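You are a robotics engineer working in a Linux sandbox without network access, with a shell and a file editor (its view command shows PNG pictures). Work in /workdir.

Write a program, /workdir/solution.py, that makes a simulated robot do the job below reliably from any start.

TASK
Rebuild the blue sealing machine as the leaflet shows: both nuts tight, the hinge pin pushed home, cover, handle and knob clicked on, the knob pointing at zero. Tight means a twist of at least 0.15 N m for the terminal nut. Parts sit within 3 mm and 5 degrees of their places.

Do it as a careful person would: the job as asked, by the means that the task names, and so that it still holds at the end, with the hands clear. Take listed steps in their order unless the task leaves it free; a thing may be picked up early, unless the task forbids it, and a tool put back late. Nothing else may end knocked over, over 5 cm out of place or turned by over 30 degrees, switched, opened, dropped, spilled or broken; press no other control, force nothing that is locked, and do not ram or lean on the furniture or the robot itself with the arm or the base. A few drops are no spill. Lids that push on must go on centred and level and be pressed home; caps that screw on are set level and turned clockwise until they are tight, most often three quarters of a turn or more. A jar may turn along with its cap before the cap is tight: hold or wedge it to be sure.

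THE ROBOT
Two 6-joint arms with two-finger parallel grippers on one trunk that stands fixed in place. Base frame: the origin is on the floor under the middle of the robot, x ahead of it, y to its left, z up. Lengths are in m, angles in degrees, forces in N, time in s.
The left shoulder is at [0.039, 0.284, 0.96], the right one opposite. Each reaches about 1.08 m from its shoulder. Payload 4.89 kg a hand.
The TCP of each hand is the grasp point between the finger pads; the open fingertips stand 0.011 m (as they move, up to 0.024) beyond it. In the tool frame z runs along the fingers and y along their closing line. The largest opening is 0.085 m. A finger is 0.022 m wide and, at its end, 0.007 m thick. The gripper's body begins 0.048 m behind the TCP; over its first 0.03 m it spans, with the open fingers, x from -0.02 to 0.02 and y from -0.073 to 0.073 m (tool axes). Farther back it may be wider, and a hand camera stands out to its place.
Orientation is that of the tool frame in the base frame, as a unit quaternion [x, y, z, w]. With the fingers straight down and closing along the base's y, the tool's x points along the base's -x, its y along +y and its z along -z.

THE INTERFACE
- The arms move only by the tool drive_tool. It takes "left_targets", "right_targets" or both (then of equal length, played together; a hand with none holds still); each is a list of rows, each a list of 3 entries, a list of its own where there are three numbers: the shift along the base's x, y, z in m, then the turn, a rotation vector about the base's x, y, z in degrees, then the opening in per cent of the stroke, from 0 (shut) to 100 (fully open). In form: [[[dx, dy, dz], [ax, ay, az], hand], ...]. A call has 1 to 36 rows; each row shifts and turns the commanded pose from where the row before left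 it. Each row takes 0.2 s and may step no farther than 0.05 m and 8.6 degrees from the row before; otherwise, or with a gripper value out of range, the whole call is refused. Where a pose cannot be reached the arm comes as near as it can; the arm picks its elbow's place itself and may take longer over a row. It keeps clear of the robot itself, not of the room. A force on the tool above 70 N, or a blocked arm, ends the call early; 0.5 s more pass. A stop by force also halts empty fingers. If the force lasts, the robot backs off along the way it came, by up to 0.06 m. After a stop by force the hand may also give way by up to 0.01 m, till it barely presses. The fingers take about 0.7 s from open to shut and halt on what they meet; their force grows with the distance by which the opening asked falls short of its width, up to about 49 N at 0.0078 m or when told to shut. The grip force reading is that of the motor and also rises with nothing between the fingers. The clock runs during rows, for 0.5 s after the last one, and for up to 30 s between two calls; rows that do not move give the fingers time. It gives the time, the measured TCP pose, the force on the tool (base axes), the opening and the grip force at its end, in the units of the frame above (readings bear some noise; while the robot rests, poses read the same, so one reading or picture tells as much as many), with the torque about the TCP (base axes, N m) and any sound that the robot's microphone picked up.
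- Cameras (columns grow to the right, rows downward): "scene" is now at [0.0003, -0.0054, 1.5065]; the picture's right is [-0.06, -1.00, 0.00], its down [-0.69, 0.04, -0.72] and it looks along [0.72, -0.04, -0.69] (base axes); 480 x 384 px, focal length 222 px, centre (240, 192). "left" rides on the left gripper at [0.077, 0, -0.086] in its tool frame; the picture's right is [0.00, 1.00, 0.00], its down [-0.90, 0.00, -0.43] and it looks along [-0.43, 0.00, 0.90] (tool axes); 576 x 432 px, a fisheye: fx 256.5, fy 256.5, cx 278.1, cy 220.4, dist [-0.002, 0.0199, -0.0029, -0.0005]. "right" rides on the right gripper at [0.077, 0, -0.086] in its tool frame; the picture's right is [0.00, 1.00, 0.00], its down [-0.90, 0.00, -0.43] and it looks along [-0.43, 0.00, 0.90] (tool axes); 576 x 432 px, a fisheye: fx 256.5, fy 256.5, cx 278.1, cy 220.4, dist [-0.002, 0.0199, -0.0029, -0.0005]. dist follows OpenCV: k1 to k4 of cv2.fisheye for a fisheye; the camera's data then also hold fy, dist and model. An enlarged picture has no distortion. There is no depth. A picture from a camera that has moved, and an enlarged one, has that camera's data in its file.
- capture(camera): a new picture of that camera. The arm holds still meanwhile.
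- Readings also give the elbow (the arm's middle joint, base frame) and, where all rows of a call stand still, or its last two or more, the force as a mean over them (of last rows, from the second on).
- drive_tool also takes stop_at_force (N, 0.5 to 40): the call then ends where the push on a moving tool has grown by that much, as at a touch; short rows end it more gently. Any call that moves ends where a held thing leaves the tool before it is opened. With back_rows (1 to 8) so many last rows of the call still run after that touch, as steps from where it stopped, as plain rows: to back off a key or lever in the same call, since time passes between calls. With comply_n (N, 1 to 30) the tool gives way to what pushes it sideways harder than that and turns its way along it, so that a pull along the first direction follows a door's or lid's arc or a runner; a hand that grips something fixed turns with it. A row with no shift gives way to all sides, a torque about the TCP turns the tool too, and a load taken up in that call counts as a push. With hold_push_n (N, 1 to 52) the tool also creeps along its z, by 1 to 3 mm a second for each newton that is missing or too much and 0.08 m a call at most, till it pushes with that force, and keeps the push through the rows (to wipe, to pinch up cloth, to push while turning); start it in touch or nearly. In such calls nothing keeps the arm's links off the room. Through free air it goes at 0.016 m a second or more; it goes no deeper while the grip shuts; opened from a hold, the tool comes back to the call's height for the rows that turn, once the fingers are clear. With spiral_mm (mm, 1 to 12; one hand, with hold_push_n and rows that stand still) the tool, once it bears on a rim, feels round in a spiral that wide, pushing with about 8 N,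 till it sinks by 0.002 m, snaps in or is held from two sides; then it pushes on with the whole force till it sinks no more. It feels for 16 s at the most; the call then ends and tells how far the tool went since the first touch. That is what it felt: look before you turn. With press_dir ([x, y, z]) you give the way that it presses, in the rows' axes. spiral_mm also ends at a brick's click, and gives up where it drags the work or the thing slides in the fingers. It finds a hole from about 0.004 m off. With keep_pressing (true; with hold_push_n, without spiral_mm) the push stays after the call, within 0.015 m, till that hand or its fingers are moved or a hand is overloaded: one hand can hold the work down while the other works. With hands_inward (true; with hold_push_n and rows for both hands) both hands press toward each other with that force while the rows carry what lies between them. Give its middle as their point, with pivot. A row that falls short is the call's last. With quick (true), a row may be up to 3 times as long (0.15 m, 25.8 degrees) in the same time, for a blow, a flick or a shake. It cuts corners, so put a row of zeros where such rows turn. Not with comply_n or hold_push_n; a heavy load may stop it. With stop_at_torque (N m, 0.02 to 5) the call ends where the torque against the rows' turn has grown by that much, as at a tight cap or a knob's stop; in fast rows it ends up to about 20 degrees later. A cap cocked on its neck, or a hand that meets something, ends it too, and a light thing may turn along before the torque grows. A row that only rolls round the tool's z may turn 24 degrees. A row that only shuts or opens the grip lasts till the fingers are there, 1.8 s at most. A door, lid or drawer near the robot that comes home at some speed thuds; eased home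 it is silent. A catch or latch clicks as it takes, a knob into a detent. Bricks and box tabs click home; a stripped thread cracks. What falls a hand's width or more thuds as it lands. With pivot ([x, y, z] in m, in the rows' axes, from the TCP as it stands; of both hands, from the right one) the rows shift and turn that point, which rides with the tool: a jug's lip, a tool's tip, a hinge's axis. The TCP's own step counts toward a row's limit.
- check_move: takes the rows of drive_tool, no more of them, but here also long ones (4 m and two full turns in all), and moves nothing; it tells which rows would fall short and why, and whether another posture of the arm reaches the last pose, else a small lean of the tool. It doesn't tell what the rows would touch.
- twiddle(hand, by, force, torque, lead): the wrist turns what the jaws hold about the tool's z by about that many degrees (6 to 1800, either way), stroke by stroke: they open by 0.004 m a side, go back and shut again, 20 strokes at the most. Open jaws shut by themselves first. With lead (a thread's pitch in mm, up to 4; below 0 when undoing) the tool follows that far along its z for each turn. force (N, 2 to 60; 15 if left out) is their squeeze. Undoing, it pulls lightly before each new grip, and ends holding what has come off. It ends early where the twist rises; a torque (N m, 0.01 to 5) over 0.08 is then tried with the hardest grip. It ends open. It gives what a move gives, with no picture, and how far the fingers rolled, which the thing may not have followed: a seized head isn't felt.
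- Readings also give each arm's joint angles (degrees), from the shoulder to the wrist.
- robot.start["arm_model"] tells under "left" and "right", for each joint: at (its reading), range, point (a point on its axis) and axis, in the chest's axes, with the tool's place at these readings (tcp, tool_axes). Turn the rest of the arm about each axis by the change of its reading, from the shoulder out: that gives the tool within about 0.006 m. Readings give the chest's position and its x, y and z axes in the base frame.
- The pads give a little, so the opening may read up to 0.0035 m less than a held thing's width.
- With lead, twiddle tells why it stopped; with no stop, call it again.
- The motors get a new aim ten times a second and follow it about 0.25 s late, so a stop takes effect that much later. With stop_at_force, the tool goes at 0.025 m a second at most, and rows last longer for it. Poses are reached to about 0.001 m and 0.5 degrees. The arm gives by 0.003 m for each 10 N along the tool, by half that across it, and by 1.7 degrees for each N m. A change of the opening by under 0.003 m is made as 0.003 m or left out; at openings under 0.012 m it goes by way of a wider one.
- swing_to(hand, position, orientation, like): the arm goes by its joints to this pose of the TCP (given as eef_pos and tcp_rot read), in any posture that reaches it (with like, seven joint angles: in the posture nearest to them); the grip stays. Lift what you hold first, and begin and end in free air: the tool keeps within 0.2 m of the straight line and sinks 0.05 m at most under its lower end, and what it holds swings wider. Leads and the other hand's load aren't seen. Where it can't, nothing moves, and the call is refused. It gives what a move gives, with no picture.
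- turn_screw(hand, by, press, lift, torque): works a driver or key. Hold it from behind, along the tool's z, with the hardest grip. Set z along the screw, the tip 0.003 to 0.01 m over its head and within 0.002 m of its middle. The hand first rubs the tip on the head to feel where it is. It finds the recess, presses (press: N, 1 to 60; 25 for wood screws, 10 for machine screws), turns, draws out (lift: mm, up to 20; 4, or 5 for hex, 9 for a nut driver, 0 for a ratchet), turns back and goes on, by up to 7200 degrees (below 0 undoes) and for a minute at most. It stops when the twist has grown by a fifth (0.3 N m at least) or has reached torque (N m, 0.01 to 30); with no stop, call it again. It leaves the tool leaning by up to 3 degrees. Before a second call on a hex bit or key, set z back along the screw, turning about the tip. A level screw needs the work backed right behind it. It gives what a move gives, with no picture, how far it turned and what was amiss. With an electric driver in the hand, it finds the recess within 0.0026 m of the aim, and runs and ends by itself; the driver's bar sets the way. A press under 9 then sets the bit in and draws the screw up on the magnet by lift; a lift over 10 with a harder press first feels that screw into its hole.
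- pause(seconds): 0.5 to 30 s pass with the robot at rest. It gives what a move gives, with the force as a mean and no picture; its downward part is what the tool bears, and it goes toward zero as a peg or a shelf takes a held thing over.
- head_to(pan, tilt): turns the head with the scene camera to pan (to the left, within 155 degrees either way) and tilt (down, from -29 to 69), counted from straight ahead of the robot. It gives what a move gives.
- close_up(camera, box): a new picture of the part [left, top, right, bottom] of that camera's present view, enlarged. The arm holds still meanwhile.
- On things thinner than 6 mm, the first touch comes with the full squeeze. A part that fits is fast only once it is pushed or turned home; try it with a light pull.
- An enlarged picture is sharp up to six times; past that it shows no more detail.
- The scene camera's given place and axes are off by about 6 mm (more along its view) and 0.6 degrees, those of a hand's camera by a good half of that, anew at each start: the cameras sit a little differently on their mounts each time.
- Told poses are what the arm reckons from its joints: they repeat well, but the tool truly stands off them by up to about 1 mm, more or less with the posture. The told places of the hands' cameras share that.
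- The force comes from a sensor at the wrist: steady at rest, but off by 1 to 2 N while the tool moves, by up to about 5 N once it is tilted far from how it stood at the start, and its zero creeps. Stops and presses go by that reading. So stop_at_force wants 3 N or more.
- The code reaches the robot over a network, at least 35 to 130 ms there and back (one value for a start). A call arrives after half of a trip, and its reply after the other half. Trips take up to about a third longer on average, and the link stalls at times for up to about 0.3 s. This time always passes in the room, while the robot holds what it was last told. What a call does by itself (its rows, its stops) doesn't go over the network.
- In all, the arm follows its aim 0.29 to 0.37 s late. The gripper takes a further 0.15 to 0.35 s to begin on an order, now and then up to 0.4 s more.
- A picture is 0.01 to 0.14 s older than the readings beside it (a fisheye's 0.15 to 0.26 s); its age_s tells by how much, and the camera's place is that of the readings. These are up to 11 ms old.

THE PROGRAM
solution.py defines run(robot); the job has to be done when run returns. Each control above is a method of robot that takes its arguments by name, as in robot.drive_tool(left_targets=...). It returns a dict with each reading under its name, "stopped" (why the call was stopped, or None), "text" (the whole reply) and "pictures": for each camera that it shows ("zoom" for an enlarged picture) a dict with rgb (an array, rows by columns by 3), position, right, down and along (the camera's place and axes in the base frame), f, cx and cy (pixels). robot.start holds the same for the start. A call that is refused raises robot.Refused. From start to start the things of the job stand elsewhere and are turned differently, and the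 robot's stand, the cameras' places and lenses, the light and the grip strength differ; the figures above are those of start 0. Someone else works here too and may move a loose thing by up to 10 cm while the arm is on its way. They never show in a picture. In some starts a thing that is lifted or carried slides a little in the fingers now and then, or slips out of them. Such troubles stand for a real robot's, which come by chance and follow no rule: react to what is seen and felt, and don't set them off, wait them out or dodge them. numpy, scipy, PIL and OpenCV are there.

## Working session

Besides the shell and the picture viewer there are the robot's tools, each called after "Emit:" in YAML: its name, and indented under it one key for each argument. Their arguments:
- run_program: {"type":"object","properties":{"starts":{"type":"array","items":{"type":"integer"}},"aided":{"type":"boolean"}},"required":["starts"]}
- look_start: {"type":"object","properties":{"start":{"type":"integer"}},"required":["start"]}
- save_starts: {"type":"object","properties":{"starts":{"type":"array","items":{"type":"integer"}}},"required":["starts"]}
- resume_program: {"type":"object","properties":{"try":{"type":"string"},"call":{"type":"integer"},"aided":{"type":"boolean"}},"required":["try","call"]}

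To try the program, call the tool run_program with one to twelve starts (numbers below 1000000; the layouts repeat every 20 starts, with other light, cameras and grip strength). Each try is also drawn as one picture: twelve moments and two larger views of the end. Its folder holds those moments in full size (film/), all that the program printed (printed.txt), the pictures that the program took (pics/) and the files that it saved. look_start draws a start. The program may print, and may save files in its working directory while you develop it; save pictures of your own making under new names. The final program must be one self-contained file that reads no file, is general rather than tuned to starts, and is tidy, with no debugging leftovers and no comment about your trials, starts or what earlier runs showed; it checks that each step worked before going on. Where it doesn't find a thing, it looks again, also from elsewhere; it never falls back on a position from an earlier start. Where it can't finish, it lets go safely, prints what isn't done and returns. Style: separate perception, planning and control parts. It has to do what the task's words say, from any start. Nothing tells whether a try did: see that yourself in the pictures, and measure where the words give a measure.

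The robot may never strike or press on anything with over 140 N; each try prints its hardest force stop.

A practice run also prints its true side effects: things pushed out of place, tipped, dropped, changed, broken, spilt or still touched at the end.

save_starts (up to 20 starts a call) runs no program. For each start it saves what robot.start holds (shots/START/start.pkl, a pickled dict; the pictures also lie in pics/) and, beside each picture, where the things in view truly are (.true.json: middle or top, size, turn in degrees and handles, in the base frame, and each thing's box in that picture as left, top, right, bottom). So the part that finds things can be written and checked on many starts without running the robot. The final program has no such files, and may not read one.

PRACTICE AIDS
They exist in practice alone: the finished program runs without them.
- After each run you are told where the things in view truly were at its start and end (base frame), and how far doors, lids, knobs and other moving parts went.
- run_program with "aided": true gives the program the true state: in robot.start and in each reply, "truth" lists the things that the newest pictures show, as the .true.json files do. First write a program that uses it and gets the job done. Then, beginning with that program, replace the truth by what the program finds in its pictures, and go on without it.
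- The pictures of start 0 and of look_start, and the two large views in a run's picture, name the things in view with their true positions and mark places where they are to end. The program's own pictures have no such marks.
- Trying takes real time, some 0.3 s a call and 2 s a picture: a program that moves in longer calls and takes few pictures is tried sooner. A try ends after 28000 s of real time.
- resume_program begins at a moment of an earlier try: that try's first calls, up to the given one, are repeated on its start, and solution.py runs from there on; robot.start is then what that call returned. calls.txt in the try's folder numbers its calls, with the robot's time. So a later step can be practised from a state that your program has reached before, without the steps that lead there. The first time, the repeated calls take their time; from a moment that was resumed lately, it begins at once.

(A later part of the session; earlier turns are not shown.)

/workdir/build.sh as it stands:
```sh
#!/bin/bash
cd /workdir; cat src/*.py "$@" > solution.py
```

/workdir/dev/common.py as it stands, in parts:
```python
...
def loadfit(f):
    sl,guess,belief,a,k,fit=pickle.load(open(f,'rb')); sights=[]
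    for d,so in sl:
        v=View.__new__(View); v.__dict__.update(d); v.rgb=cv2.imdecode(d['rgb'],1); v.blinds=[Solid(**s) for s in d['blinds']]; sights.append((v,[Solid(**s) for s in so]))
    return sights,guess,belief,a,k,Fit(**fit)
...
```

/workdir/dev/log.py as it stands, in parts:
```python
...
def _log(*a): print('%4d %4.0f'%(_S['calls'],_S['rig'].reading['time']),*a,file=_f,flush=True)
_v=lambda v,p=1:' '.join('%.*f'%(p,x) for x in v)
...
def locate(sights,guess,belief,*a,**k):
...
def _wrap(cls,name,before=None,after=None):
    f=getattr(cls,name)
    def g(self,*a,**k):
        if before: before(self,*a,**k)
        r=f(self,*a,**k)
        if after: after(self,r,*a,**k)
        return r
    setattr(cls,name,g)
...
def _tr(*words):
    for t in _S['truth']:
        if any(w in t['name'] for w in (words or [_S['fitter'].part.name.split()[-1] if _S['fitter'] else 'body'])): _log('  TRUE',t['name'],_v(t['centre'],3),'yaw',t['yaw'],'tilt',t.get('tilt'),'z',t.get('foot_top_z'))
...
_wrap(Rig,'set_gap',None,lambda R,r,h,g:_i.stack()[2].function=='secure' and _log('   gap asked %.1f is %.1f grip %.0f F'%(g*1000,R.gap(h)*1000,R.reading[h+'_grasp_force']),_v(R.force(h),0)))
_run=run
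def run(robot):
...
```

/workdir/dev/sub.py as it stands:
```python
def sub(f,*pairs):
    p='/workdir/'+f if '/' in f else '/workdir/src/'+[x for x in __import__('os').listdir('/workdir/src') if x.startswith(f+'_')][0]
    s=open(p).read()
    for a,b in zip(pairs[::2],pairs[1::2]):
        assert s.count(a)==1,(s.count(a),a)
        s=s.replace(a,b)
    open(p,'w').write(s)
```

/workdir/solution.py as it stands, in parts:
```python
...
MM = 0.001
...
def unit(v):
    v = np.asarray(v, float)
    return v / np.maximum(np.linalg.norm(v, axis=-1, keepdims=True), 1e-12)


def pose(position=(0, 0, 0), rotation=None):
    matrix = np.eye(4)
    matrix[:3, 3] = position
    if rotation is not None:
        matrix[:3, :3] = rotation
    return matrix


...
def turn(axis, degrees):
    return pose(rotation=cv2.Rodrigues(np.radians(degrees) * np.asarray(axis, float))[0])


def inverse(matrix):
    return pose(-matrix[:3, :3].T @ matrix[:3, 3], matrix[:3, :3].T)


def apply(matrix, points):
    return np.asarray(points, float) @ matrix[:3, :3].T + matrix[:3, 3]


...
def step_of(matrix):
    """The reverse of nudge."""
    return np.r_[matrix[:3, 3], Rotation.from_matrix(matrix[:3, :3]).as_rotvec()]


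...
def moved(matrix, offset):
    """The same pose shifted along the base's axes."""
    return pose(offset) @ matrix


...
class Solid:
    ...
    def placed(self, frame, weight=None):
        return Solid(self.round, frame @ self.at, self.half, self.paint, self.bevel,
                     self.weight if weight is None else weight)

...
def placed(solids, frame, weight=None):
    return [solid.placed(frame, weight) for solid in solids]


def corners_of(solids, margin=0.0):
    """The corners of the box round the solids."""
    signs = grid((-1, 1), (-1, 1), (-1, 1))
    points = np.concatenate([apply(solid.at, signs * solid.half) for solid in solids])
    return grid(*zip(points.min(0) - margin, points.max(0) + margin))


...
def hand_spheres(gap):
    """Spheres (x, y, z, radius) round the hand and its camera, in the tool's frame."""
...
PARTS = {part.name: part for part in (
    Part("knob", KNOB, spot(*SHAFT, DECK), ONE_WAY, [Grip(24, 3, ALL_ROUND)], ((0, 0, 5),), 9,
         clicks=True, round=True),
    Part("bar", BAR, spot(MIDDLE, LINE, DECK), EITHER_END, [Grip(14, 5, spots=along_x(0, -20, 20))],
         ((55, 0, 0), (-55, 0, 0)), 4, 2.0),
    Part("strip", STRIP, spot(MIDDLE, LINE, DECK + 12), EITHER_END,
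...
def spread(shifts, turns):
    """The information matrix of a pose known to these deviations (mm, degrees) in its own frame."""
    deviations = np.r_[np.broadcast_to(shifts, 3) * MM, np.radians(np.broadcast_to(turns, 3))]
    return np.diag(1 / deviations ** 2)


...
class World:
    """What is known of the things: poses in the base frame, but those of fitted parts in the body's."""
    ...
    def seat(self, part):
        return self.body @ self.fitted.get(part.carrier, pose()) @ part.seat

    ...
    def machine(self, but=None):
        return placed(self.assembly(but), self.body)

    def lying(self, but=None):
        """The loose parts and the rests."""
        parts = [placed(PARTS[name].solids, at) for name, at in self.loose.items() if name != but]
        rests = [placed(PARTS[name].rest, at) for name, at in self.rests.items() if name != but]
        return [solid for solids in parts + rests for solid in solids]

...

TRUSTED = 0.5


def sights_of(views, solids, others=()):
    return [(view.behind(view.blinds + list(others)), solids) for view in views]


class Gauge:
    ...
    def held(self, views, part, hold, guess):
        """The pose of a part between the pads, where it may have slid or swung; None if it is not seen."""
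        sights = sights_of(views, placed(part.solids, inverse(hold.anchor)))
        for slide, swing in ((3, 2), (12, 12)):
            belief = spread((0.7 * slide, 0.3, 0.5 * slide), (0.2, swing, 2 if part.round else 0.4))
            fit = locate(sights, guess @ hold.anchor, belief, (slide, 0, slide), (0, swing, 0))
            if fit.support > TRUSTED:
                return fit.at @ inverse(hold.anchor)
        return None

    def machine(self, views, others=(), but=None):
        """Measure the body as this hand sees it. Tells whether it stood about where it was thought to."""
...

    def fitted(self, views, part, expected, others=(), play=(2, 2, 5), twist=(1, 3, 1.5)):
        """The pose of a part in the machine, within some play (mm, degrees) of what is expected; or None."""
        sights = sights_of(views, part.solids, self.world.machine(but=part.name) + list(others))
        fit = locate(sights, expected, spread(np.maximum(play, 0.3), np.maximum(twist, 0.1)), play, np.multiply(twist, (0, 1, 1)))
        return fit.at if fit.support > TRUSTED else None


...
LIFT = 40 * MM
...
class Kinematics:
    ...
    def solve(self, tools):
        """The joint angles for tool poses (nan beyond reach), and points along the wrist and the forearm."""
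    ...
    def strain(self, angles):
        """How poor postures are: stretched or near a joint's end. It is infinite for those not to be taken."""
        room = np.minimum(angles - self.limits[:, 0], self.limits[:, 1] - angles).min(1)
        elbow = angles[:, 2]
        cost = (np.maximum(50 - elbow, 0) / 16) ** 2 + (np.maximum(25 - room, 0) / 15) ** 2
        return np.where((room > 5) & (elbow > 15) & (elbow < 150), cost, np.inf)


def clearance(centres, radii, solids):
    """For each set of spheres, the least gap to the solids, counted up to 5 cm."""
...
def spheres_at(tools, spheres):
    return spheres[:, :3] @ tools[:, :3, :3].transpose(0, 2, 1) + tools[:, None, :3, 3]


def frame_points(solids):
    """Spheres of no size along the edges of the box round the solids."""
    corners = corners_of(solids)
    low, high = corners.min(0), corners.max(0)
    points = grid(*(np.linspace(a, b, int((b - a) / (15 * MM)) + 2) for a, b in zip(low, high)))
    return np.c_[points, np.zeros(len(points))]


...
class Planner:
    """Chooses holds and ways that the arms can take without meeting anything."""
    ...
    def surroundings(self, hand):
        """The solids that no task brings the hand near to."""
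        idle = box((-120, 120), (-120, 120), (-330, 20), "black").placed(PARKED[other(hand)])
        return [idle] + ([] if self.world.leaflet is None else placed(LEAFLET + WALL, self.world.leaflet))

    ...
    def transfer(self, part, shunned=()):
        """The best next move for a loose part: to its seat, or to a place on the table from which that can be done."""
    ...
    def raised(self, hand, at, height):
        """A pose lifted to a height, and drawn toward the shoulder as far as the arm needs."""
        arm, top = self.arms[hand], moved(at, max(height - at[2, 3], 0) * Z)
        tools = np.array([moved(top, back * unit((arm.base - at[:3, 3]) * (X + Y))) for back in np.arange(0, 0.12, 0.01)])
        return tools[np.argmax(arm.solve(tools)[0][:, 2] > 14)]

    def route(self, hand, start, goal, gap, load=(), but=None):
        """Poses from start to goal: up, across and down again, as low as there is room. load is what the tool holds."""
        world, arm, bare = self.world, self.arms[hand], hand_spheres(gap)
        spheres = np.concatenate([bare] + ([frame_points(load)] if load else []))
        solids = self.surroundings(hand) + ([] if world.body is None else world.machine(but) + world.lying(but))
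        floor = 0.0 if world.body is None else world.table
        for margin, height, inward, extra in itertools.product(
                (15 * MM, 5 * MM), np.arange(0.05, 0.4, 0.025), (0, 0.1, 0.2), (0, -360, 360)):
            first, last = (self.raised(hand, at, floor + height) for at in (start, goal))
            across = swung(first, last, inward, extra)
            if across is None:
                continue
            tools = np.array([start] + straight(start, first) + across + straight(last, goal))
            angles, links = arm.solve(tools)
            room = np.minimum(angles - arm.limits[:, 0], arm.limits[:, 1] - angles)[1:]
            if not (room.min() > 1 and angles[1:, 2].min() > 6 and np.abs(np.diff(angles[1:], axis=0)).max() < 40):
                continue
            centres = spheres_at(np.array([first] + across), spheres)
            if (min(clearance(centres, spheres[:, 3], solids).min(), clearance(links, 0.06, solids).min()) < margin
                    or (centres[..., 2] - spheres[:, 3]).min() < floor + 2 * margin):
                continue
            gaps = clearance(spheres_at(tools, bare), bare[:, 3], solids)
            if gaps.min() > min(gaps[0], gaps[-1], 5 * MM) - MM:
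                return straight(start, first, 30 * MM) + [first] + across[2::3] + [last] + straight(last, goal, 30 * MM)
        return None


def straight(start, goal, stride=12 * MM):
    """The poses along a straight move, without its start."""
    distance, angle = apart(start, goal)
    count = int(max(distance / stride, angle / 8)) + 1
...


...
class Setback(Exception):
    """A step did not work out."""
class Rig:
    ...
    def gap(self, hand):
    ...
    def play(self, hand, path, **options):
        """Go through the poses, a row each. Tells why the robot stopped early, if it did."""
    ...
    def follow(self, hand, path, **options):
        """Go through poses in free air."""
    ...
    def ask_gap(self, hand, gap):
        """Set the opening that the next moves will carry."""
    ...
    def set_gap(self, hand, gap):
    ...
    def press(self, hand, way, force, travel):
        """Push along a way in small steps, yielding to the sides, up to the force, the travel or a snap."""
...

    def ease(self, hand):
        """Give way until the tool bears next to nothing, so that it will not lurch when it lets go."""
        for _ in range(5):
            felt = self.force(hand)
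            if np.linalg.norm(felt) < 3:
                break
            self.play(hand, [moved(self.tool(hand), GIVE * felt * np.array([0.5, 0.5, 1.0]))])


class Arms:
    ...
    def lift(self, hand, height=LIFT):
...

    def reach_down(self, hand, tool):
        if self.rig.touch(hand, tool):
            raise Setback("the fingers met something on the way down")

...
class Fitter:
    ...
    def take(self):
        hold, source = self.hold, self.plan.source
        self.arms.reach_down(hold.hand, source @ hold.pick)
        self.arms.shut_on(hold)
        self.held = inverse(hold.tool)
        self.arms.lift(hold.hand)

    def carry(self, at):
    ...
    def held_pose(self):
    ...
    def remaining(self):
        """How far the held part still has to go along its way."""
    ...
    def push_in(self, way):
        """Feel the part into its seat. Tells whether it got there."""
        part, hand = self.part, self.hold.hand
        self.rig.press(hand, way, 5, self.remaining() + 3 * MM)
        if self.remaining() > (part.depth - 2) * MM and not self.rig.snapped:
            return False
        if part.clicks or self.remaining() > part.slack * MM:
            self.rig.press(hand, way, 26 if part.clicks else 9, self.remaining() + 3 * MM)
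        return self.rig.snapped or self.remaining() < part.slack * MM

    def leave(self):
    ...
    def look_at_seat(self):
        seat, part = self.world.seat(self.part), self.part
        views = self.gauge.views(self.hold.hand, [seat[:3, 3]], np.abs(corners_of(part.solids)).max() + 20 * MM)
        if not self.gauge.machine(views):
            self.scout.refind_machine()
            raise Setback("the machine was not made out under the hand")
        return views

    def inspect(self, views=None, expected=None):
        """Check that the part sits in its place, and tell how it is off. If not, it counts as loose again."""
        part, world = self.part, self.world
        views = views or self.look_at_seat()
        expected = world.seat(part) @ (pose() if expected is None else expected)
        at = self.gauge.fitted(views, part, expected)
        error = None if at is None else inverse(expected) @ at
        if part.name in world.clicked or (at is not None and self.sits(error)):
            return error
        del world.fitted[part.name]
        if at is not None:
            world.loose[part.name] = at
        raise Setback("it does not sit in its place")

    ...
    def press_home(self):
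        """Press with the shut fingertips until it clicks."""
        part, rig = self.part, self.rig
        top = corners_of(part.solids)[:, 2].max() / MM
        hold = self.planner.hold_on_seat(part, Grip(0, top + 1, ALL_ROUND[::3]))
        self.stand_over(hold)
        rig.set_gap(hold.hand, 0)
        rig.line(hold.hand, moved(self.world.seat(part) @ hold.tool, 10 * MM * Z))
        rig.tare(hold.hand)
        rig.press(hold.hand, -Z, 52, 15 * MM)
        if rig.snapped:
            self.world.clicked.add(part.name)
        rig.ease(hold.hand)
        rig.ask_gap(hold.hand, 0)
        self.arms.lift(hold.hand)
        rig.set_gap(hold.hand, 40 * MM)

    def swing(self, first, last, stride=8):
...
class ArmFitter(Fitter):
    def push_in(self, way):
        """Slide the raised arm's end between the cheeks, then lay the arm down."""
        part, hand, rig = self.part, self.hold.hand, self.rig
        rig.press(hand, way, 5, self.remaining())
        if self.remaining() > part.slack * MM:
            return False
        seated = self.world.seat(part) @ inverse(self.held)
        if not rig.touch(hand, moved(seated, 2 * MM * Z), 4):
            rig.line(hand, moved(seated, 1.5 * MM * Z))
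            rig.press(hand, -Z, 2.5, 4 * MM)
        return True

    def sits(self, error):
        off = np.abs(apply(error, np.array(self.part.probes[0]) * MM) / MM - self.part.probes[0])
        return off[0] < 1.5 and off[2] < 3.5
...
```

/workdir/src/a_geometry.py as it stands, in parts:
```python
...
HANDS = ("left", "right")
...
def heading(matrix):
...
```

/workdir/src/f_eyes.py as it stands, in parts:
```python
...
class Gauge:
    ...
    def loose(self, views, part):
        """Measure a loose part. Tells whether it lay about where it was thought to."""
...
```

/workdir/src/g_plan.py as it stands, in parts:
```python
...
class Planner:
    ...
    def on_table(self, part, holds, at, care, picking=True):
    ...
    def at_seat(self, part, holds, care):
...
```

View /tmp/m.png

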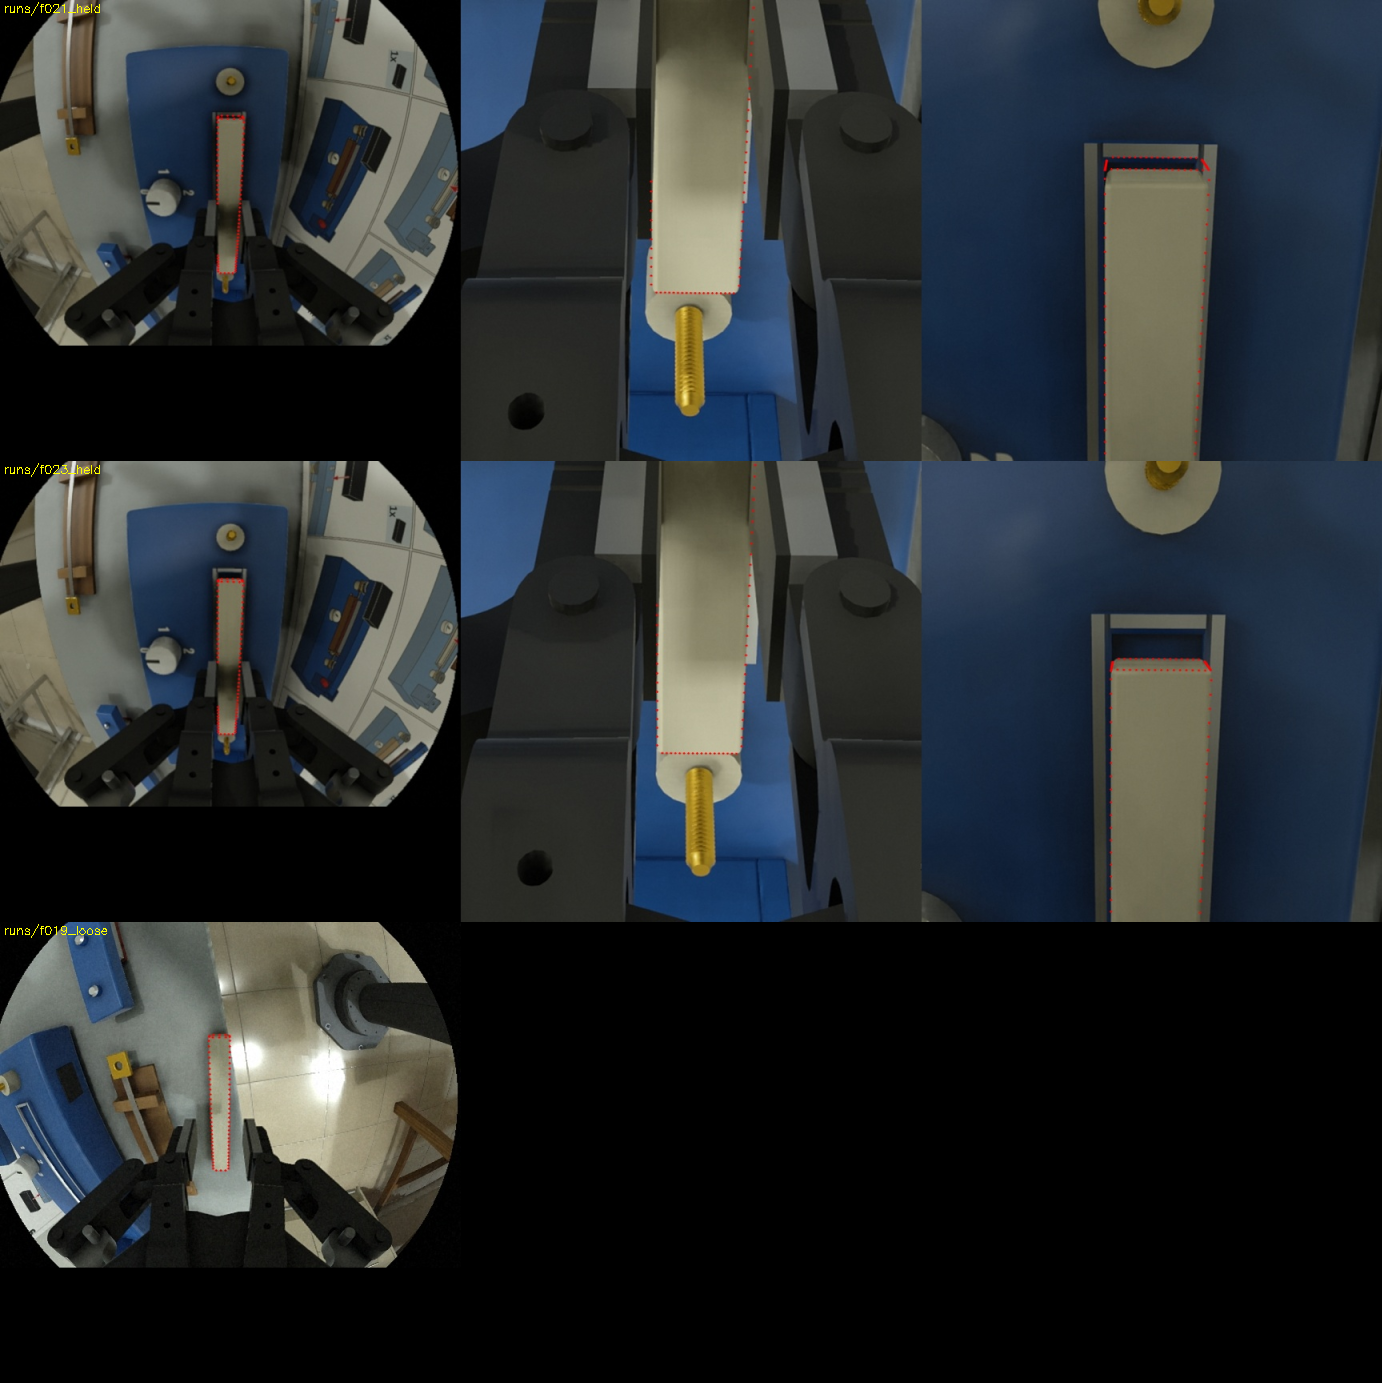

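```bash
cd /workdir && python3 - <<'E'
exec(open('/workdir/dev/sub.py').read())
sub('h','''    def ease(self, hand):''','''    def rock(self, hand, upright, point, tilt, twist):
        """Rock and twist the pressing tool about a point, so that what it presses on cannot stay cocked."""
        for side in (X, Y, unit(X + Y), unit(X - Y)):
            if self.snapped:
                break
            tool = self.tool(hand)
            centred = pose(rotation=upright[:3, :3] @ tool[:3, :3].T) @ moved(tool, -point)
            self.play(hand, [moved(turn(side, share * tilt) @ turn(Z, share * twist) @ centred, point)
                             for share in (0.5, 1, 0.5, 0, -0.5, -1, -0.5, 0)])

    def ease(self, hand):''',
'''    def reach_down(self, hand, tool):''','''    def take_up(self, hand, load, but):
        self.rig.follow(hand, self.planner.lift_off(hand, self.rig.tool(hand), self.rig.gap(hand), load, but))

    def reach_down(self, hand, tool):''')
sub('g','''    def route(self, hand,''','''    def lift_off(self, hand, start, gap, load, but):
        """Poses that take a load off the table, slanting away from the table's edges as far as there is room."""
        world, arm = self.world, self.arms[hand]
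        back = world.leaflet[:3, 1]
        inward = back * np.clip((world.body - start)[:3, 3] @ back / 3, -LIFT, LIFT)
        spheres = np.concatenate([hand_spheres(gap), frame_points(load)])
        solids = self.surroundings(hand) + world.machine(but) + world.lying(but)
        for share in (1, 0.7, 0.4):
            tools = np.array([moved(start, rise * LIFT * Z + share * drift * inward)
                              for rise, drift in ((0, 0), (0.25, 0), (0.5, 0.5), (0.75, 0.8), (1, 1))])
            gaps = clearance(spheres_at(tools, spheres), spheres[:, 3], solids)
            if gaps[2:].min() > 8 * MM and np.isfinite(arm.strain(arm.solve(tools)[0])).all():
                return list(tools[1:])
        return straight(start, self.raised(hand, start, start[2, 3] + LIFT))

    def route(self, hand,''')
sub('f','''        sights = sights_of(views, placed(part.solids, inverse(hold.anchor)))
        for slide, swing in ((3, 2), (12, 12)):
            belief = spread((0.7 * slide, 0.3, 0.5 * slide), (0.2, swing, 2 if part.round else 0.4))
            fit = locate(sights, guess @ hold.anchor, belief, (slide, 0, slide), (0, swing, 0))
            if fit.support > TRUSTED:
                return fit.at @ inverse(hold.anchor)
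        return None
''','''        sights, best = sights_of(views, placed(part.solids, inverse(hold.anchor))), None
        for slide, swing in ((1, 1), (4, 3), (12, 12)):
            belief = spread((0.4 + 0.6 * slide, 0.3, 0.4 + 0.5 * slide), (0.2, swing, 2 if part.round else 0.4))
            fit = locate(sights, guess @ hold.anchor, belief, (slide, 0, slide), (0, swing, 0))
            if best is None or fit.support > best.support + CLEARLY:
                best = fit
            if slide > 1 and best.support > SURE:
                break
        return best.at @ inverse(hold.anchor) if best.support > TRUSTED else None
''','TRUSTED = 0.5\n','TRUSTED, SURE, CLEARLY = 0.5, 0.65, 0.08\n')
sub('i','''        self.held = inverse(hold.tool)
        self.arms.lift(hold.hand)
''','''        self.held = inverse(hold.tool)
        self.arms.take_up(hold.hand, placed(self.part.solids, self.held), self.part.name)
''','''        part, hand = self.part, self.hold.hand
        self.rig.press(hand, way, 5, self.remaining() + 3 * MM)
        if self.remaining() > (part.depth - 2) * MM and not self.rig.snapped:
            return False
        if part.clicks or self.remaining() > part.slack * MM:
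            self.rig.press(hand, way, 26 if part.clicks else 9, self.remaining() + 3 * MM)
        return self.rig.snapped or self.remaining() < part.slack * MM
''','''        part, hand, rig = self.part, self.hold.hand, self.rig
        upright = rig.tool(hand)
        rig.press(hand, way, 5, self.remaining() + 3 * MM)
        if self.remaining() > (part.depth - 2) * MM and not rig.snapped:
            return False
        if part.clicks:
            rig.press(hand, way, 26, self.remaining() + 3 * MM)
            rig.rock(hand, upright, self.held_pose()[:3, 3], 0.7, 5 if part.round else 0.5)
        elif self.remaining() > part.slack * MM:
            rig.press(hand, way, 9, self.remaining() + 3 * MM)
        return rig.snapped or self.remaining() < part.slack * MM
''','''        seat, part = self.world.seat(self.part), self.part
        views = self.gauge.views(self.hold.hand, [seat[:3, 3]], np.abs(corners_of(part.solids)).max() + 20 * MM)
''','''        views = self.gauge.views(self.hold.hand, apply(self.world.seat(self.part), np.array(self.part.probes) * MM))
''','''    def inspect(self, views=None, expected=None):''','''    def inspect(self, views=None):''',
'''        expected = world.seat(part) @ (pose() if expected is None else expected)
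        at = self.gauge.fitted(views, part, expected)
        error = None if at is None else inverse(expected) @ at
''','''        at = self.gauge.fitted(views, part, world.seat(part))
        error = None if at is None else inverse(world.seat(part)) @ at
''','''        rig.press(hold.hand, -Z, 52, 15 * MM)
        if rig.snapped:
            self.world.clicked.add(part.name)
        rig.ease(hold.hand)
        rig.ask_gap(hold.hand, 0)
        self.arms.lift(hold.hand)
        rig.set_gap(hold.hand, 40 * MM)
''','''        upright = rig.tool(hold.hand)
        for force in (40, 55):
            rig.press(hold.hand, -Z, force, 15 * MM)
            rig.rock(hold.hand, upright, apply(self.world.seat(part), top * MM * Z), 2, 6 if part.round else 2)
        rig.ease(hold.hand)
        self.arms.lift(hold.hand)
        rig.set_gap(hold.hand, 40 * MM)
        if not rig.snapped:
            self.inspect()
            raise Setback("it does not click")
        self.world.clicked.add(part.name)
''')
sub('f','''        fit = locate(sights, expected, spread(np.maximum(play, 0.3), np.maximum(twist, 0.1)), play, np.multiply(twist, (0, 1, 1)))
        return fit.at if fit.support > TRUSTED else None
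''','''        flat, free = (locate(sights, expected, spread(np.maximum(shifts, 0.5), np.maximum(turns, 0.2)), shifts, turns)
                      for shifts, turns in ((np.multiply(play, X + Y), np.multiply(twist, Z)), (play, twist)))
        fit = free if free.support > flat.support + CLEARLY else flat
        return fit.at if fit.support > TRUSTED else None
''','twist=(1, 3, 1.5)','twist=(0, 3, 1.5)')
sub('dev/log.py','''_run=run''','''def _rec(F,r):
    F.gauge.views(F._h) if getattr(F,'_h',None) else None; _tr()
_wrap(Fitter,'recover',lambda F:setattr(F,'_h',F.hold and F.hold.hand),_rec)
_wrap(Fitter,'install',None,lambda F,r:_tr())
_wrap(Rig,'rock',None,lambda R,r,h,*a:_log('  rocked F',_v(R.force(h),0)))
_run=run''')
E
rm -f resume.txt; ./build.sh dev/log.py; python3 -c "import ast;ast.parse(open('solution.py').read())"; cat > dev/t18.py <<'E'
exec(open('/workdir/dev/common.py').read())
st=pickle.load(open('/workdir/runs/029_start5/state_bar.pkl','rb')); W=World(**st['world']); P=Planner(st['start'],W)
for n in W.loose:
    p=P.transfer(PARTS[n]); T=p.source@p.hold.pick
    print(n,[((t-T)[:3,3]*1000).round().tolist() for t in P.lift_off(p.hold.hand,T,p.hold.width,placed(PARTS[n].solids,inverse(p.hold.tool)),n)])
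for f in sorted(glob.glob('/workdir/runs/029*/f*_held.pkl')):
    S,g,b,a,k,fit=loadfit(f); o=[]; t=time.time()
    for slide,swing in ((1,1),(4,3)):
        r=locate(S,g,spread((.4+.6*slide,.3,.4+.5*slide),(.2,swing,np.degrees(b[5,5]**-.5))),(slide,0,slide),(0,swing,0)); o.append('%s %.2f'%((step_of(inverse(g)@r.at)*U).round(1),r.support))
    print(f[14:],*o,'%.1f'%(time.time()-t))
E
python3 dev/t18.py
```

```text
arm [[0.0, 0.0, 10.0], [13.0, -2.0, 20.0], [20.0, -4.0, 30.0], [25.0, -5.0, 40.0]]
strip [[0.0, 0.0, 10.0], [11.0, -2.0, 20.0], [18.0, -3.0, 30.0], [23.0, -4.0, 40.0]]
bar [[0.0, 0.0, 10.0], [20.0, -4.0, 20.0], [31.0, -6.0, 30.0], [39.0, -8.0, 40.0]]
cover [[0.0, 0.0, 10.0], [9.0, -2.0, 20.0], [14.0, -3.0, 30.0], [17.0, -3.0, 40.0]]Traceback (most recent call last):
  File "/workdir/dev/t18.py", line 4, in <module>
    p=P.transfer(PARTS[n]); T=p.source@p.hold.pick
                              ^^^^^^^^
AttributeError: 'NoneType' object has no attribute 'source'
```

```bash
cd /workdir && cat dev/t15.py; cat > dev/t19.py <<'E'
exec(open('/workdir/dev/common.py').read())
st=pickle.load(open('/workdir/runs/029_start5/state_bar.pkl','rb')); W=World(**st['world']); P=Planner(st['start'],W)
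part=PARTS['handle']; print(W.loose['handle'][:3,3],W.leaflet[:3,3],heading(W.leaflet),apply(inverse(W.leaflet),W.loose['handle'][:3,3]))
W.fitted['arm']=PARTS['arm'].seat
for hand in HANDS:
    holds=P.holds(part.grips,hand,(0,-7,7))
    a=P.on_table(part,holds,W.loose['handle'],.7)[0]; b=P.at_seat(part,holds,.7)[0]
    print(hand,np.isfinite(a).sum(),np.isfinite(b).sum(),np.isfinite(a+b).sum())
print(P.transfer(part) is not None)
E
python3 dev/t19.py; sed -i 's/^for n in W.loose:/for n in ["pin","first nut"]:/' dev/t18.py; python3 dev/t18.py
```

```text
exec(open('/workdir/dev/common.py').read())
Ws=pickle.load(open('/workdir/dev/worlds.pkl','rb'))
def fk(S,h,q):
    m=S['arm_model'][h]; T=pose(np.array(m['tcp'])+S['chest position'],np.array(m['tool_axes']).T); q=np.insert(q,2,0)
    for k in range(6,-1,-1):
        p=np.array(m['point'][k])+S['chest position']; T=pose(p)@turn(m['axis'][k],q[k]-m['at'][k])@pose(-p)@T
    return T
if sys.argv[1]=='fk':
  S=Ws[0][1]; rng=np.random.default_rng(0)
  for h in HANDS:
    K=Kinematics(S,h); e=[]
    for k in range(200):
        T=pose(rng.uniform((.5,-.3,.74),(.95,.3,1)))@turn(Z,rng.uniform(0,360))@FINGERS_DOWN@turn(Y,rng.uniform(-45,45))
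        q=K.solve(T[None])[0][0]
        if np.isfinite(q).all(): e.append(apart(fk(S,h,q),T))
    print(h,len(e),np.max(e,0))
  sys.exit()
for s in map(int,sys.argv[1:]):
    d,S=Ws[s]; W=World(**copy.deepcopy(d)); P=Planner(S,W); t0=time.time(); out='%d:'%s; at=dict(PARKED)
    def go(h,goal,gap,load=(),but=None):
        global out
        o=other(h)
        if at[o] is not PARKED[o]:
            if P.route(o,at[o],PARKED[o],.04) is None: out+=' NOPARK'
            at[o]=PARKED[o]
        r=P.route(h,at[h],goal,gap,load,but)
        if r is None: out+=' NOROUTE'
        at[h]=goal
    desc=lambda H,T:'%s%d/%d/e%d'%(H.hand[0].upper(),round(np.degrees(np.arcsin(H.tool[:3,2]@H.anchor[:3,0]))),round(heading(H.anchor)),P.arms[H.hand].solve(T[None])[0][0,2])
    o=P.overlook(apply(W.body,[0,0,DECK*MM]),(.14,.18)); out+=' look '+(o[0] if o else 'NONE'); go(*o,FULL_GAP)
    for n,p in PARTS.items():
        out+=' | '+n[:4]
        for k in range(3):
            T=P.transfer(p)
            if T is None: out+=' NONE'; break
            H=T.hold; go(H.hand,moved(T.source@H.pick,LIFT*Z),H.open_gap)
            load=placed(p.solids,inverse(H.tool))
            if T.stage is not None:
                go(H.hand,moved(T.stage@T.alike@H.tool,LIFT*Z),H.width,load,n); W.loose[n]=T.stage; out+=' stage '+desc(H,T.source@H.tool); continue
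            seat=W.seat(p)@T.alike
            go(H.hand,P.poised(p,p.depth*MM+HOVER)@T.alike@H.tool,H.width,load,n); out+=' '+desc(H,seat@H.tool)
            at[H.hand]=moved(seat@H.tool,LIFT*Z)
            break
        del W.loose[n]; W.fitted[n]=inverse(W.body)@W.seat(p)
        if n=='pin':
            H=P.hold_on_seat(p,Grip(66,3.8,(0,180),((0,-7.5),))); out+=' pinch '+(desc(H,W.seat(p)@H.tool) if H else 'NONE')
        if p.clicks:
            H=P.hold_on_seat(p,Grip(0,16.5,ALL_ROUND[::3])); out+=' th '+(desc(H,W.seat(p)@H.tool) if H else 'NONE')
        if 'nut' in n:
            r=P.stroke(p)
            if r is None: out+=' NOSTROKE'
            else: out+=' s%d %s'%(r[1],desc(r[0],W.body@p.seat@r[0].tool)); go(r[0].hand,moved(W.body@p.seat@r[0].tool,LIFT*Z),.04)
    print(out,'t%.0f'%(time.time()-t0),flush=True)
[0.946 0.245 0.729] [ 0.894 -0.114  0.73 ] -100.83566512291732 [-0.363 -0.016 -0.001]
left 97 108 97
right 0 108 0
True
pin [[0.0, 0.0, 10.0], [-1.0, 0.0, 20.0], [-1.0, 0.0, 30.0], [-2.0, 0.0, 40.0]]
first nut [[0.0, 0.0, 10.0], [1.0, -0.0, 20.0], [1.0, -0.0, 30.0], [1.0, -0.0, 40.0]]
029_start11/f009_held.pkl [-0.4  0.2  0.3  0.1 -0.1 -0.1] 0.84 [-0.4  0.2  0.4  0.1 -0.2 -0.1] 0.84 0.2
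029_start11/f015_held.pkl [ 0.8 -0.3  0.4 -0.  -0.6  0.2] 0.92 [ 1.  -0.3  0.3 -0.  -0.9  0.2] 0.92 0.1
029_start11/f018_held.pkl [-0.8 -0.  -0.1 -0.  -0.1 -0.2] 0.75 [-0.8 -0.  -0.1 -0.1 -0.1 -0.2] 0.76 0.3
029_start11/f026_held.pkl [-0.3  0.1  0.1  0.  -0.5  0.1] 0.72 [ 0.8  0.1 -1.6  0.  -1.3  0.1] 0.70 0.4
029_start11/f032_held.pkl [-0.3  0.1  0.5 -0.1 -0.7 -0. ] 0.73 [-0.3  0.1  0.5 -0.1 -0.7 -0. ] 0.73 0.1
029_start11/f039_held.pkl [-1.  -0.2  0.5  0.  -0.6  0. ] 0.67 [-1.2 -0.2  0.6  0.  -0.6  0. ] 0.67 0.1
029_start11/f046_held.pkl [-0.1 -0.2 -0.2 -0.   0.4 -0.3] 0.88 [-0.  -0.2 -0.2 -0.   0.4 -0.3] 0.88 0.4
029_start11/f053_held.pkl [-0.4 -0.   0.3  0.   0.1 -0.1] 0.80 [-0.4 -0.   0.3  0.   0.1 -0.1] 0.80 0.4
029_start11/f061_held.pkl [ 0.2 -0.1  0.2  0.  -0.4  0.4] 0.90 [ 0.2 -0.1  0.2  0.  -0.4  0.4] 0.90 0.3
029_start11/f071_held.pkl [ 0.4 -0.3  0.3  0.2 -0.2 -0.3] 0.73 [ 1.7  0.2 -0.6  0.2 -1.1 -0.3] 0.75 0.4
029_start4/f009_held.pkl [ 0.2 -0.   0.4  0.  -0.8 -6. ] 0.66 [ 0.1 -0.   0.4  0.  -1.6 -5. ] 0.65 0.1
029_start4/f011_held.pkl [ 0.  -0.5 -0.2  0.   0.6 -1.8] 0.73 [ 0.1 -0.5 -0.3  0.   0.9 -2.1] 0.73 0.2
029_start4/f021_held.pkl [-1.8 -0.4  0.6  0.1 -0.5  0.1] 0.82 [-3.6 -0.5  1.3 -0.  -1.3  0. ] 0.78 0.3
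029_start4/f023_held.pkl [ 1.5  0.2 -2.   0.  -0.9 -0. ] 0.80 [ 1.5  0.2 -2.1 -0.  -1.1 -0. ] 0.80 0.3
029_start4/f035_held.pkl [ 0.8 -0.3 -0.3 -0.   0.2 -0.1] 0.81 [ 0.8 -0.3 -0.4 -0.   0.2 -0.1] 0.81 0.5
029_start5/f010_held.pkl [-0.4 -0.3 -0.2  0.   0.8  1.4] 0.87 [-0.4 -0.3 -0.2  0.   1.   1.6] 0.87 0.2
```

Emit:
run_program:
  starts: [1,2,3,6,7,8,12,13]
  aided: true

```text
start 1: the program ran to its end; ended at 970 s after 627 calls; force stops 0; side effects: none; picture: runs/036_start1/film.png
truly, at the start (base frame, m): sealing machine body middle [0.793, -0.069, 0.781], turned -94.0 degrees; insulating bar middle [0.614, 0.182, 0.736], turned -96.0 degrees; heating strip middle [0.676, 0.0, 0.748], turned -94.0 degrees; pressing arm middle [0.681, -0.349, 0.751], turned 115.0 degrees; hinge pin middle [0.819, -0.278, 0.755], turned -93.0 degrees; terminal nut middle [0.786, 0.238, 0.736], turned -85.0 degrees; terminal nut middle [0.832, 0.133, 0.736], turned 68.0 degrees; strip cover middle [0.675, 0.167, 0.738], turned -70.0 degrees; arm handle middle [0.983, 0.229, 0.737], turned 174.0 degrees; timer knob middle [0.824, -0.339, 0.738], turned 103.0 degrees; strip rest middle [0.676, 0.0, 0.738], turned -94.0 degrees
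truly, at the end (base frame, m): sealing machine body middle [0.792, -0.069, 0.781], turned -93.0 degrees; heating strip middle [0.809, -0.043, 0.793], turned 87.0 degrees; pressing arm middle [0.808, -0.069, 0.816], turned -93.0 degrees; hinge pin middle [0.796, -0.179, 0.822], turned -93.0 degrees; terminal nut middle [0.814, 0.04, 0.802], turned 13.0 degrees; strip cover middle [0.809, -0.043, 0.787], turned 87.0 degrees; arm handle middle [0.813, 0.017, 0.838], turned 87.0 degrees; timer knob middle [0.763, -0.037, 0.787], turned -94.0 degrees

start 2: the program ran to its end; ended at 1006 s after 626 calls; force stops 0; side effects: none; picture: runs/036_start2/film.png
truly, at the start (base frame, m): sealing machine body middle [0.795, -0.117, 0.781], turned -91.0 degrees; insulating bar middle [0.655, 0.092, 0.736], turned -116.0 degrees; heating strip middle [0.688, -0.095, 0.748], turned -97.0 degrees; pressing arm middle [0.655, -0.339, 0.751], turned -101.0 degrees; hinge pin middle [0.8, -0.345, 0.755], turned -110.0 degrees; terminal nut middle [0.898, 0.16, 0.736], turned 100.0 degrees; terminal nut middle [0.837, 0.083, 0.736], turned -177.0 degrees; strip cover middle [0.748, 0.147, 0.738], turned 98.0 degrees; arm handle middle [0.969, 0.226, 0.737], turned -146.0 degrees; timer knob middle [0.79, -0.442, 0.738], turned -148.0 degrees; strip rest middle [0.688, -0.095, 0.738], turned -97.0 degrees; pin rest middle [0.799, -0.346, 0.743], turned -110.0 degrees; year block middle [0.706, -0.553, 0.753], turned -90.0 degrees; day block middle [0.761, -0.553, 0.753], turned -90.0 degrees; leaflet middle [0.967, -0.104, 0.863], turned -90.0 degrees
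truly, at the end (base frame, m): sealing machine body middle [0.795, -0.117, 0.781], turned -90.0 degrees; heating strip middle [0.811, -0.09, 0.793], turned 90.0 degrees; pressing arm middle [0.812, -0.116, 0.816], turned -90.0 degrees; hinge pin middle [0.805, -0.227, 0.822], turned -91.0 degrees; terminal nut middle [0.811, -0.007, 0.802], turned -60.0 degrees; strip cover middle [0.811, -0.09, 0.787], turned -90.0 degrees; arm handle middle [0.811, -0.03, 0.839], turned 90.0 degrees; timer knob middle [0.764, -0.087, 0.787], turned -92.0 degrees
first nut: the left arm was stopped (stopped in row 4 (left hand): the held thing left the tool; the commanded pose is now the measured one)

start 3: the program ran to its end; ended at 935 s after 600 calls; force stops 0; side effects: none; picture: runs/036_start3/film.png
truly, at the start (base frame, m): sealing machine body middle [0.795, -0.077, 0.781], turned -88.0 degrees; insulating bar middle [0.643, 0.21, 0.736], turned -113.0 degrees; heating strip middle [0.673, -0.081, 0.748], turned -101.0 degrees; pressing arm middle [0.689, -0.314, 0.751], turned -90.0 degrees; hinge pin middle [0.786, -0.264, 0.755], turned -78.0 degrees; terminal nut middle [0.79, 0.264, 0.736], turned -177.0 degrees; terminal nut middle [0.657, 0.104, 0.736], turned -166.0 degrees; strip cover middle [0.748, 0.255, 0.738], turned -86.0 degrees; arm handle middle [0.859, 0.259, 0.737], turned -52.0 degrees; timer knob middle [0.795, -0.363, 0.738], turned 150.0 degrees; pin rest middle [0.786, -0.265, 0.743], turned -78.0 degrees; year block middle [0.733, -0.501, 0.753], turned -88.0 degrees; day block middle [0.788, -0.499, 0.753], turned -88.0 degrees; strip rest middle [0.673, -0.081, 0.738], turned -101.0 degrees; month block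 middle [0.735, -0.556, 0.753], turned -88.0 degrees; month block middle [0.79, -0.554, 0.753], turned -88.0 degrees
truly, at the end (base frame, m): sealing machine body middle [0.795, -0.077, 0.781], turned -87.0 degrees; heating strip middle [0.81, -0.049, 0.793], turned 92.0 degrees; pressing arm middle [0.812, -0.075, 0.816], turned -87.0 degrees; hinge pin middle [0.811, -0.186, 0.822], turned -88.0 degrees; terminal nut middle [0.806, 0.034, 0.802], turned -95.0 degrees; strip cover middle [0.81, -0.049, 0.787], turned 93.0 degrees; arm handle middle [0.808, 0.011, 0.838], turned -87.0 degrees; timer knob middle [0.763, -0.048, 0.787], turned -87.0 degrees
first nut: the left arm was stopped (stopped in row 8 (left hand): the held thing left the tool; the commanded pose is now the measured one)

start 6: the program ran to its end; ended at 955 s after 588 calls; force stops 0; side effects: none; picture: runs/036_start6/film.png
truly, at the start (base frame, m): sealing machine body middle [0.675, -0.067, 0.781], turned -44.0 degrees; insulating bar middle [0.337, 0.018, 0.736], turned -42.0 degrees; heating strip middle [0.551, -0.109, 0.748], turned -39.0 degrees; pressing arm middle [0.706, -0.288, 0.751], turned 144.0 degrees; hinge pin middle [0.799, -0.232, 0.755], turned -61.0 degrees; terminal nut middle [0.502, 0.186, 0.736], turned 25.0 degrees; terminal nut middle [0.493, 0.082, 0.736], turned 180.0 degrees; strip cover middle [0.412, 0.044, 0.738], turned -71.0 degrees; arm handle middle [0.56, 0.242, 0.737], turned 90.0 degrees; timer knob middle [0.911, -0.163, 0.738], turned -136.0 degrees; strip rest middle [0.551, -0.109, 0.738], turned -39.0 degrees; pin rest middle [0.799, -0.233, 0.743], turned -61.0 degrees; leaflet middle [0.791, 0.097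, 0.863], turned -40.0 degrees
truly, at the end (base frame, m): sealing machine body middle [0.674, -0.066, 0.781], turned -44.0 degrees; heating strip middle [0.666, -0.036, 0.793], turned -44.0 degrees; pressing arm middle [0.684, -0.054, 0.816], turned -44.0 degrees; terminal nut middle [0.606, 0.022, 0.802], turned 118.0 degrees; strip cover middle [0.666, -0.036, 0.787], turned 136.0 degrees; arm handle middle [0.622, 0.006, 0.838], turned -44.0 degrees; timer knob middle [0.631, -0.068, 0.787], turned -44.0 degrees

start 7: the program crashed; ended at 1171 s after 875 calls; force stops 0; side effects: none; picture: runs/036_start7/film.png
truly, at the start (base frame, m): sealing machine body middle [0.774, 0.154, 0.781], turned -85.0 degrees; insulating bar middle [0.699, 0.381, 0.736], turned -64.0 degrees; heating strip middle [0.648, 0.194, 0.748], turned -98.0 degrees; pressing arm middle [0.697, -0.121, 0.751], turned -76.0 degrees; hinge pin middle [0.786, -0.022, 0.755], turned -84.0 degrees; terminal nut middle [0.776, 0.395, 0.736], turned -101.0 degrees; terminal nut middle [0.794, 0.353, 0.736], turned 117.0 degrees; strip cover middle [0.713, 0.482, 0.738], turned 3.0 degrees; arm handle middle [0.866, 0.442, 0.737], turned 129.0 degrees; timer knob middle [1.011, -0.106, 0.738], turned -176.0 degrees; strip rest middle [0.648, 0.194, 0.738], turned -98.0 degrees; pin rest middle [0.786, -0.023, 0.743], turned -84.0 degrees; year block middle [0.766, -0.303, 0.753], turned -83.0 degrees; day block middle [0.821, -0.296, 0.753], turned -83.0 degrees; month block middle [0.773, -0.358, 0.753], turned -83.0 degrees
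truly, at the end (base frame, m): sealing machine body middle [0.805, 0.154, 0.781], turned -69.0 degrees; heating strip middle [0.809, 0.185, 0.793], turned 111.0 degrees; pressing arm middle [0.811, 0.164, 0.816], turned -65.0 degrees; hinge pin middle [0.819, 0.042, 0.814], turned -71.0 degrees; terminal nut middle [0.84, 0.108, 0.802], turned 180.0 degrees; terminal nut middle [0.78, 0.263, 0.802], turned 32.0 degrees; strip cover middle [0.81, 0.185, 0.787], turned -69.0 degrees; arm handle middle [0.866, 0.442, 0.737], turned 129.0 degrees; timer knob middle [0.765, 0.171, 0.787], turned -68.0 degrees; leaflet middle [0.991, 0.179, 0.863], turned -83.0 degrees; strip rest middle [0.648, 0.194, 0.738], turned -98.0 degrees; pin rest middle [0.786, -0.022, 0.743], turned -84.0 degrees
arm: it does not sit in its place
arm: it does not sit in its place
pin: the machine was not made out under the hand
Traceback (most recent call last):
  File "solution.py", line 2199, in run
    if not _os.path.exists('/workdir/resume.txt'): _run(robot)
                                                   ~~~~^^^^^^^
  File "solution.py", line 2113, in run
    FITTERS.get(to_do[0], Fitter)(scout, PARTS[to_do[0]]).install()
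    ~~~~~~~~~~~~~~~~~~~~~~~~~~~~~~~~~~~~~~~~~~~~~~~~~~~~~~~~~~~~~^^
  File "solution.py", line 2159, in g
    r=f(self,*a,**k)
  File "solution.py", line 2159, in g
    r=f(self,*a,**k)
  File "solution.py", line 1735, in install
    return self.secure()
           ~~~~~~~~~~~^^
  File "solution.py", line 2081, in secure
    proud = self.proud()
  File "solution.py", line 2089, in proud
    views, seat = self.look_at_seat(), self.world.seat(self.part)
                  ~~~~~~~~~~~~~~~~~^^
  File "solution.py", line 1908, in look_at_seat
    views = self.gauge.views(self.hold.hand, apply(self.world.seat(self.part), np.array(self.part.probes) * MM))
                             ^^^^^^^^^^^^^^
AttributeError: 'NoneType' object has no attribute 'hand'

start 8: the program ran to its end; ended at 933 s after 607 calls; force stops 0; side effects: none; picture: runs/036_start8/film.png
truly, at the start (base frame, m): sealing machine body middle [0.744, -0.02, 0.781], turned -38.0 degrees; insulating bar middle [0.523, -0.044, 0.736], turned -39.0 degrees; heating strip middle [0.671, -0.121, 0.748], turned -42.0 degrees; pressing arm middle [0.882, -0.275, 0.751], turned -44.0 degrees; hinge pin middle [0.895, -0.169, 0.755], turned -12.0 degrees; terminal nut middle [0.597, 0.164, 0.736], turned -50.0 degrees; terminal nut middle [0.571, 0.073, 0.736], turned -43.0 degrees; strip cover middle [0.53, 0.015, 0.738], turned -48.0 degrees; arm handle middle [0.608, 0.259, 0.737], turned 64.0 degrees; timer knob middle [0.957, -0.244, 0.738], turned -2.0 degrees; strip rest middle [0.671, -0.121, 0.738], turned -42.0 degrees; pin rest middle [0.896, -0.169, 0.743], turned -12.0 degrees; leaflet middle [0.881, 0.105, 0.863], turned -40.0 degrees
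truly, at the end (base frame, m): sealing machine body middle [0.744, -0.02, 0.781], turned -38.0 degrees; heating strip middle [0.732, 0.009, 0.793], turned -38.0 degrees; pressing arm middle [0.753, -0.006, 0.816], turned -37.0 degrees; hinge pin middle [0.837, -0.079, 0.822], turned -38.0 degrees; terminal nut middle [0.666, 0.06, 0.802], turned -102.0 degrees; strip cover middle [0.732, 0.009, 0.787], turned -38.0 degrees; arm handle middle [0.685, 0.046, 0.838], turned -37.0 degrees; timer knob middle [0.701, -0.026, 0.787], turned -40.0 degrees

start 12: the program ran to its end; ended at 981 s after 627 calls; force stops 0; side effects: none; picture: runs/036_start12/film.png
truly, at the start (base frame, m): sealing machine body middle [0.778, -0.141, 0.781], turned 88.0 degrees; insulating bar middle [0.619, -0.01, 0.736], turned 90.0 degrees; heating strip middle [0.674, -0.083, 0.748], turned -89.0 degrees; pressing arm middle [0.662, -0.351, 0.751], turned -88.0 degrees; hinge pin middle [0.838, -0.353, 0.755], turned -89.0 degrees; terminal nut middle [0.803, 0.066, 0.736], turned -92.0 degrees; terminal nut middle [0.8, 0.14, 0.736], turned 78.0 degrees; strip cover middle [0.701, 0.088, 0.738], turned 167.0 degrees; arm handle middle [0.767, 0.208, 0.737], turned 118.0 degrees; timer knob middle [0.858, -0.415, 0.738], turned 4.0 degrees; strip rest middle [0.674, -0.083, 0.738], turned -89.0 degrees
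truly, at the end (base frame, m): sealing machine body middle [0.772, -0.138, 0.781], turned 90.0 degrees; pressing arm middle [0.756, -0.139, 0.816], turned 90.0 degrees; strip cover middle [0.756, -0.165, 0.787], turned 90.0 degrees; arm handle middle [0.755, -0.225, 0.838], turned -91.0 degrees; timer knob middle [0.803, -0.168, 0.787], turned 89.0 degrees

start 13: the program crashed; ended at 256 s after 175 calls; force stops 0; side effects: bs pad on the floor; bs strip on the floor; picture: runs/036_start13/film.png
truly, at the start (base frame, m): sealing machine body middle [0.872, -0.081, 0.781], turned -92.0 degrees; insulating bar middle [0.72, 0.21, 0.736], turned -82.0 degrees; heating strip middle [0.749, -0.05, 0.748], turned -91.0 degrees; pressing arm middle [0.745, -0.29, 0.751], turned 84.0 degrees; hinge pin middle [0.92, -0.258, 0.755], turned -86.0 degrees; terminal nut middle [0.91, 0.175, 0.736], turned -39.0 degrees; terminal nut middle [0.708, 0.078, 0.736], turned 121.0 degrees; strip cover middle [0.843, 0.233, 0.738], turned -88.0 degrees; arm handle middle [1.016, 0.24, 0.737], turned -121.0 degrees; timer knob middle [0.98, -0.373, 0.738], turned 35.0 degrees; year block middle [0.839, -0.514, 0.753], turned -85.0 degrees; month block middle [0.844, -0.569, 0.753], turned -85.0 degrees; day block middle [0.894, -0.509, 0.753], turned -85.0 degrees; strip rest middle [0.749, -0.05, 0.738], turned -91.0 degrees
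truly, at the end (base frame, m): 
strip: the machine was not made out under the hand
Traceback (most recent call last):
  File "solution.py", line 2199, in run
    if not _os.path.exists('/workdir/resume.txt'): _run(robot)
                                                   ~~~~^^^^^^^
  File "solution.py", line 2113, in run
    FITTERS.get(to_do[0], Fitter)(scout, PARTS[to_do[0]]).install()
    ~~~~~~~~~~~~~~~~~~~~~~~~~~~~~~~~~~~~~~~~~~~~~~~~~~~~~~~~~~~~~^^
  File "solution.py", line 2159, in g
    r=f(self,*a,**k)
  File "solution.py", line 2159, in g
    r=f(self,*a,**k)
  File "solution.py", line 1735, in install
    return self.secure()
           ~~~~~~~~~~~^^
  File "solution.py", line 1897, in secure
    self.inspect()
    ~~~~~~~~~~~~^^
  File "solution.py", line 1917, in inspect
    views = views or self.look_at_seat()
                     ~~~~~~~~~~~~~~~~~^^
  File "solution.py", line 1908, in look_at_seat
    views = self.gauge.views(self.hold.hand, apply(self.world.seat(self.part), np.array(self.part.probes) * MM))
                             ^^^^^^^^^^^^^^
AttributeError: 'NoneType' object has no attribute 'hand'
```

```bash
cd /workdir; for r in runs/036_*; do echo "$r $(tail -n1 $r/log.txt)"; done
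```

```text
runs/036_start1  627  970 END real 2022 cpu 58
runs/036_start12  627  980 END real 2118 cpu 55
runs/036_start13  175  256   TRUE strip cover 0.843 0.233 0.738 yaw -88.0 tilt 0 z [0.73, 0.746]
runs/036_start2  626 1006 END real 2087 cpu 57
runs/036_start3  600  935 END real 1936 cpu 56
runs/036_start6  588  955 END real 2080 cpu 57
runs/036_start7  875 1171   TRUE pin rest 0.786 -0.022 0.743 yaw -84.0 tilt 0 z [0.73, 0.757]
runs/036_start8  607  934 END real 1935 cpu 54
```

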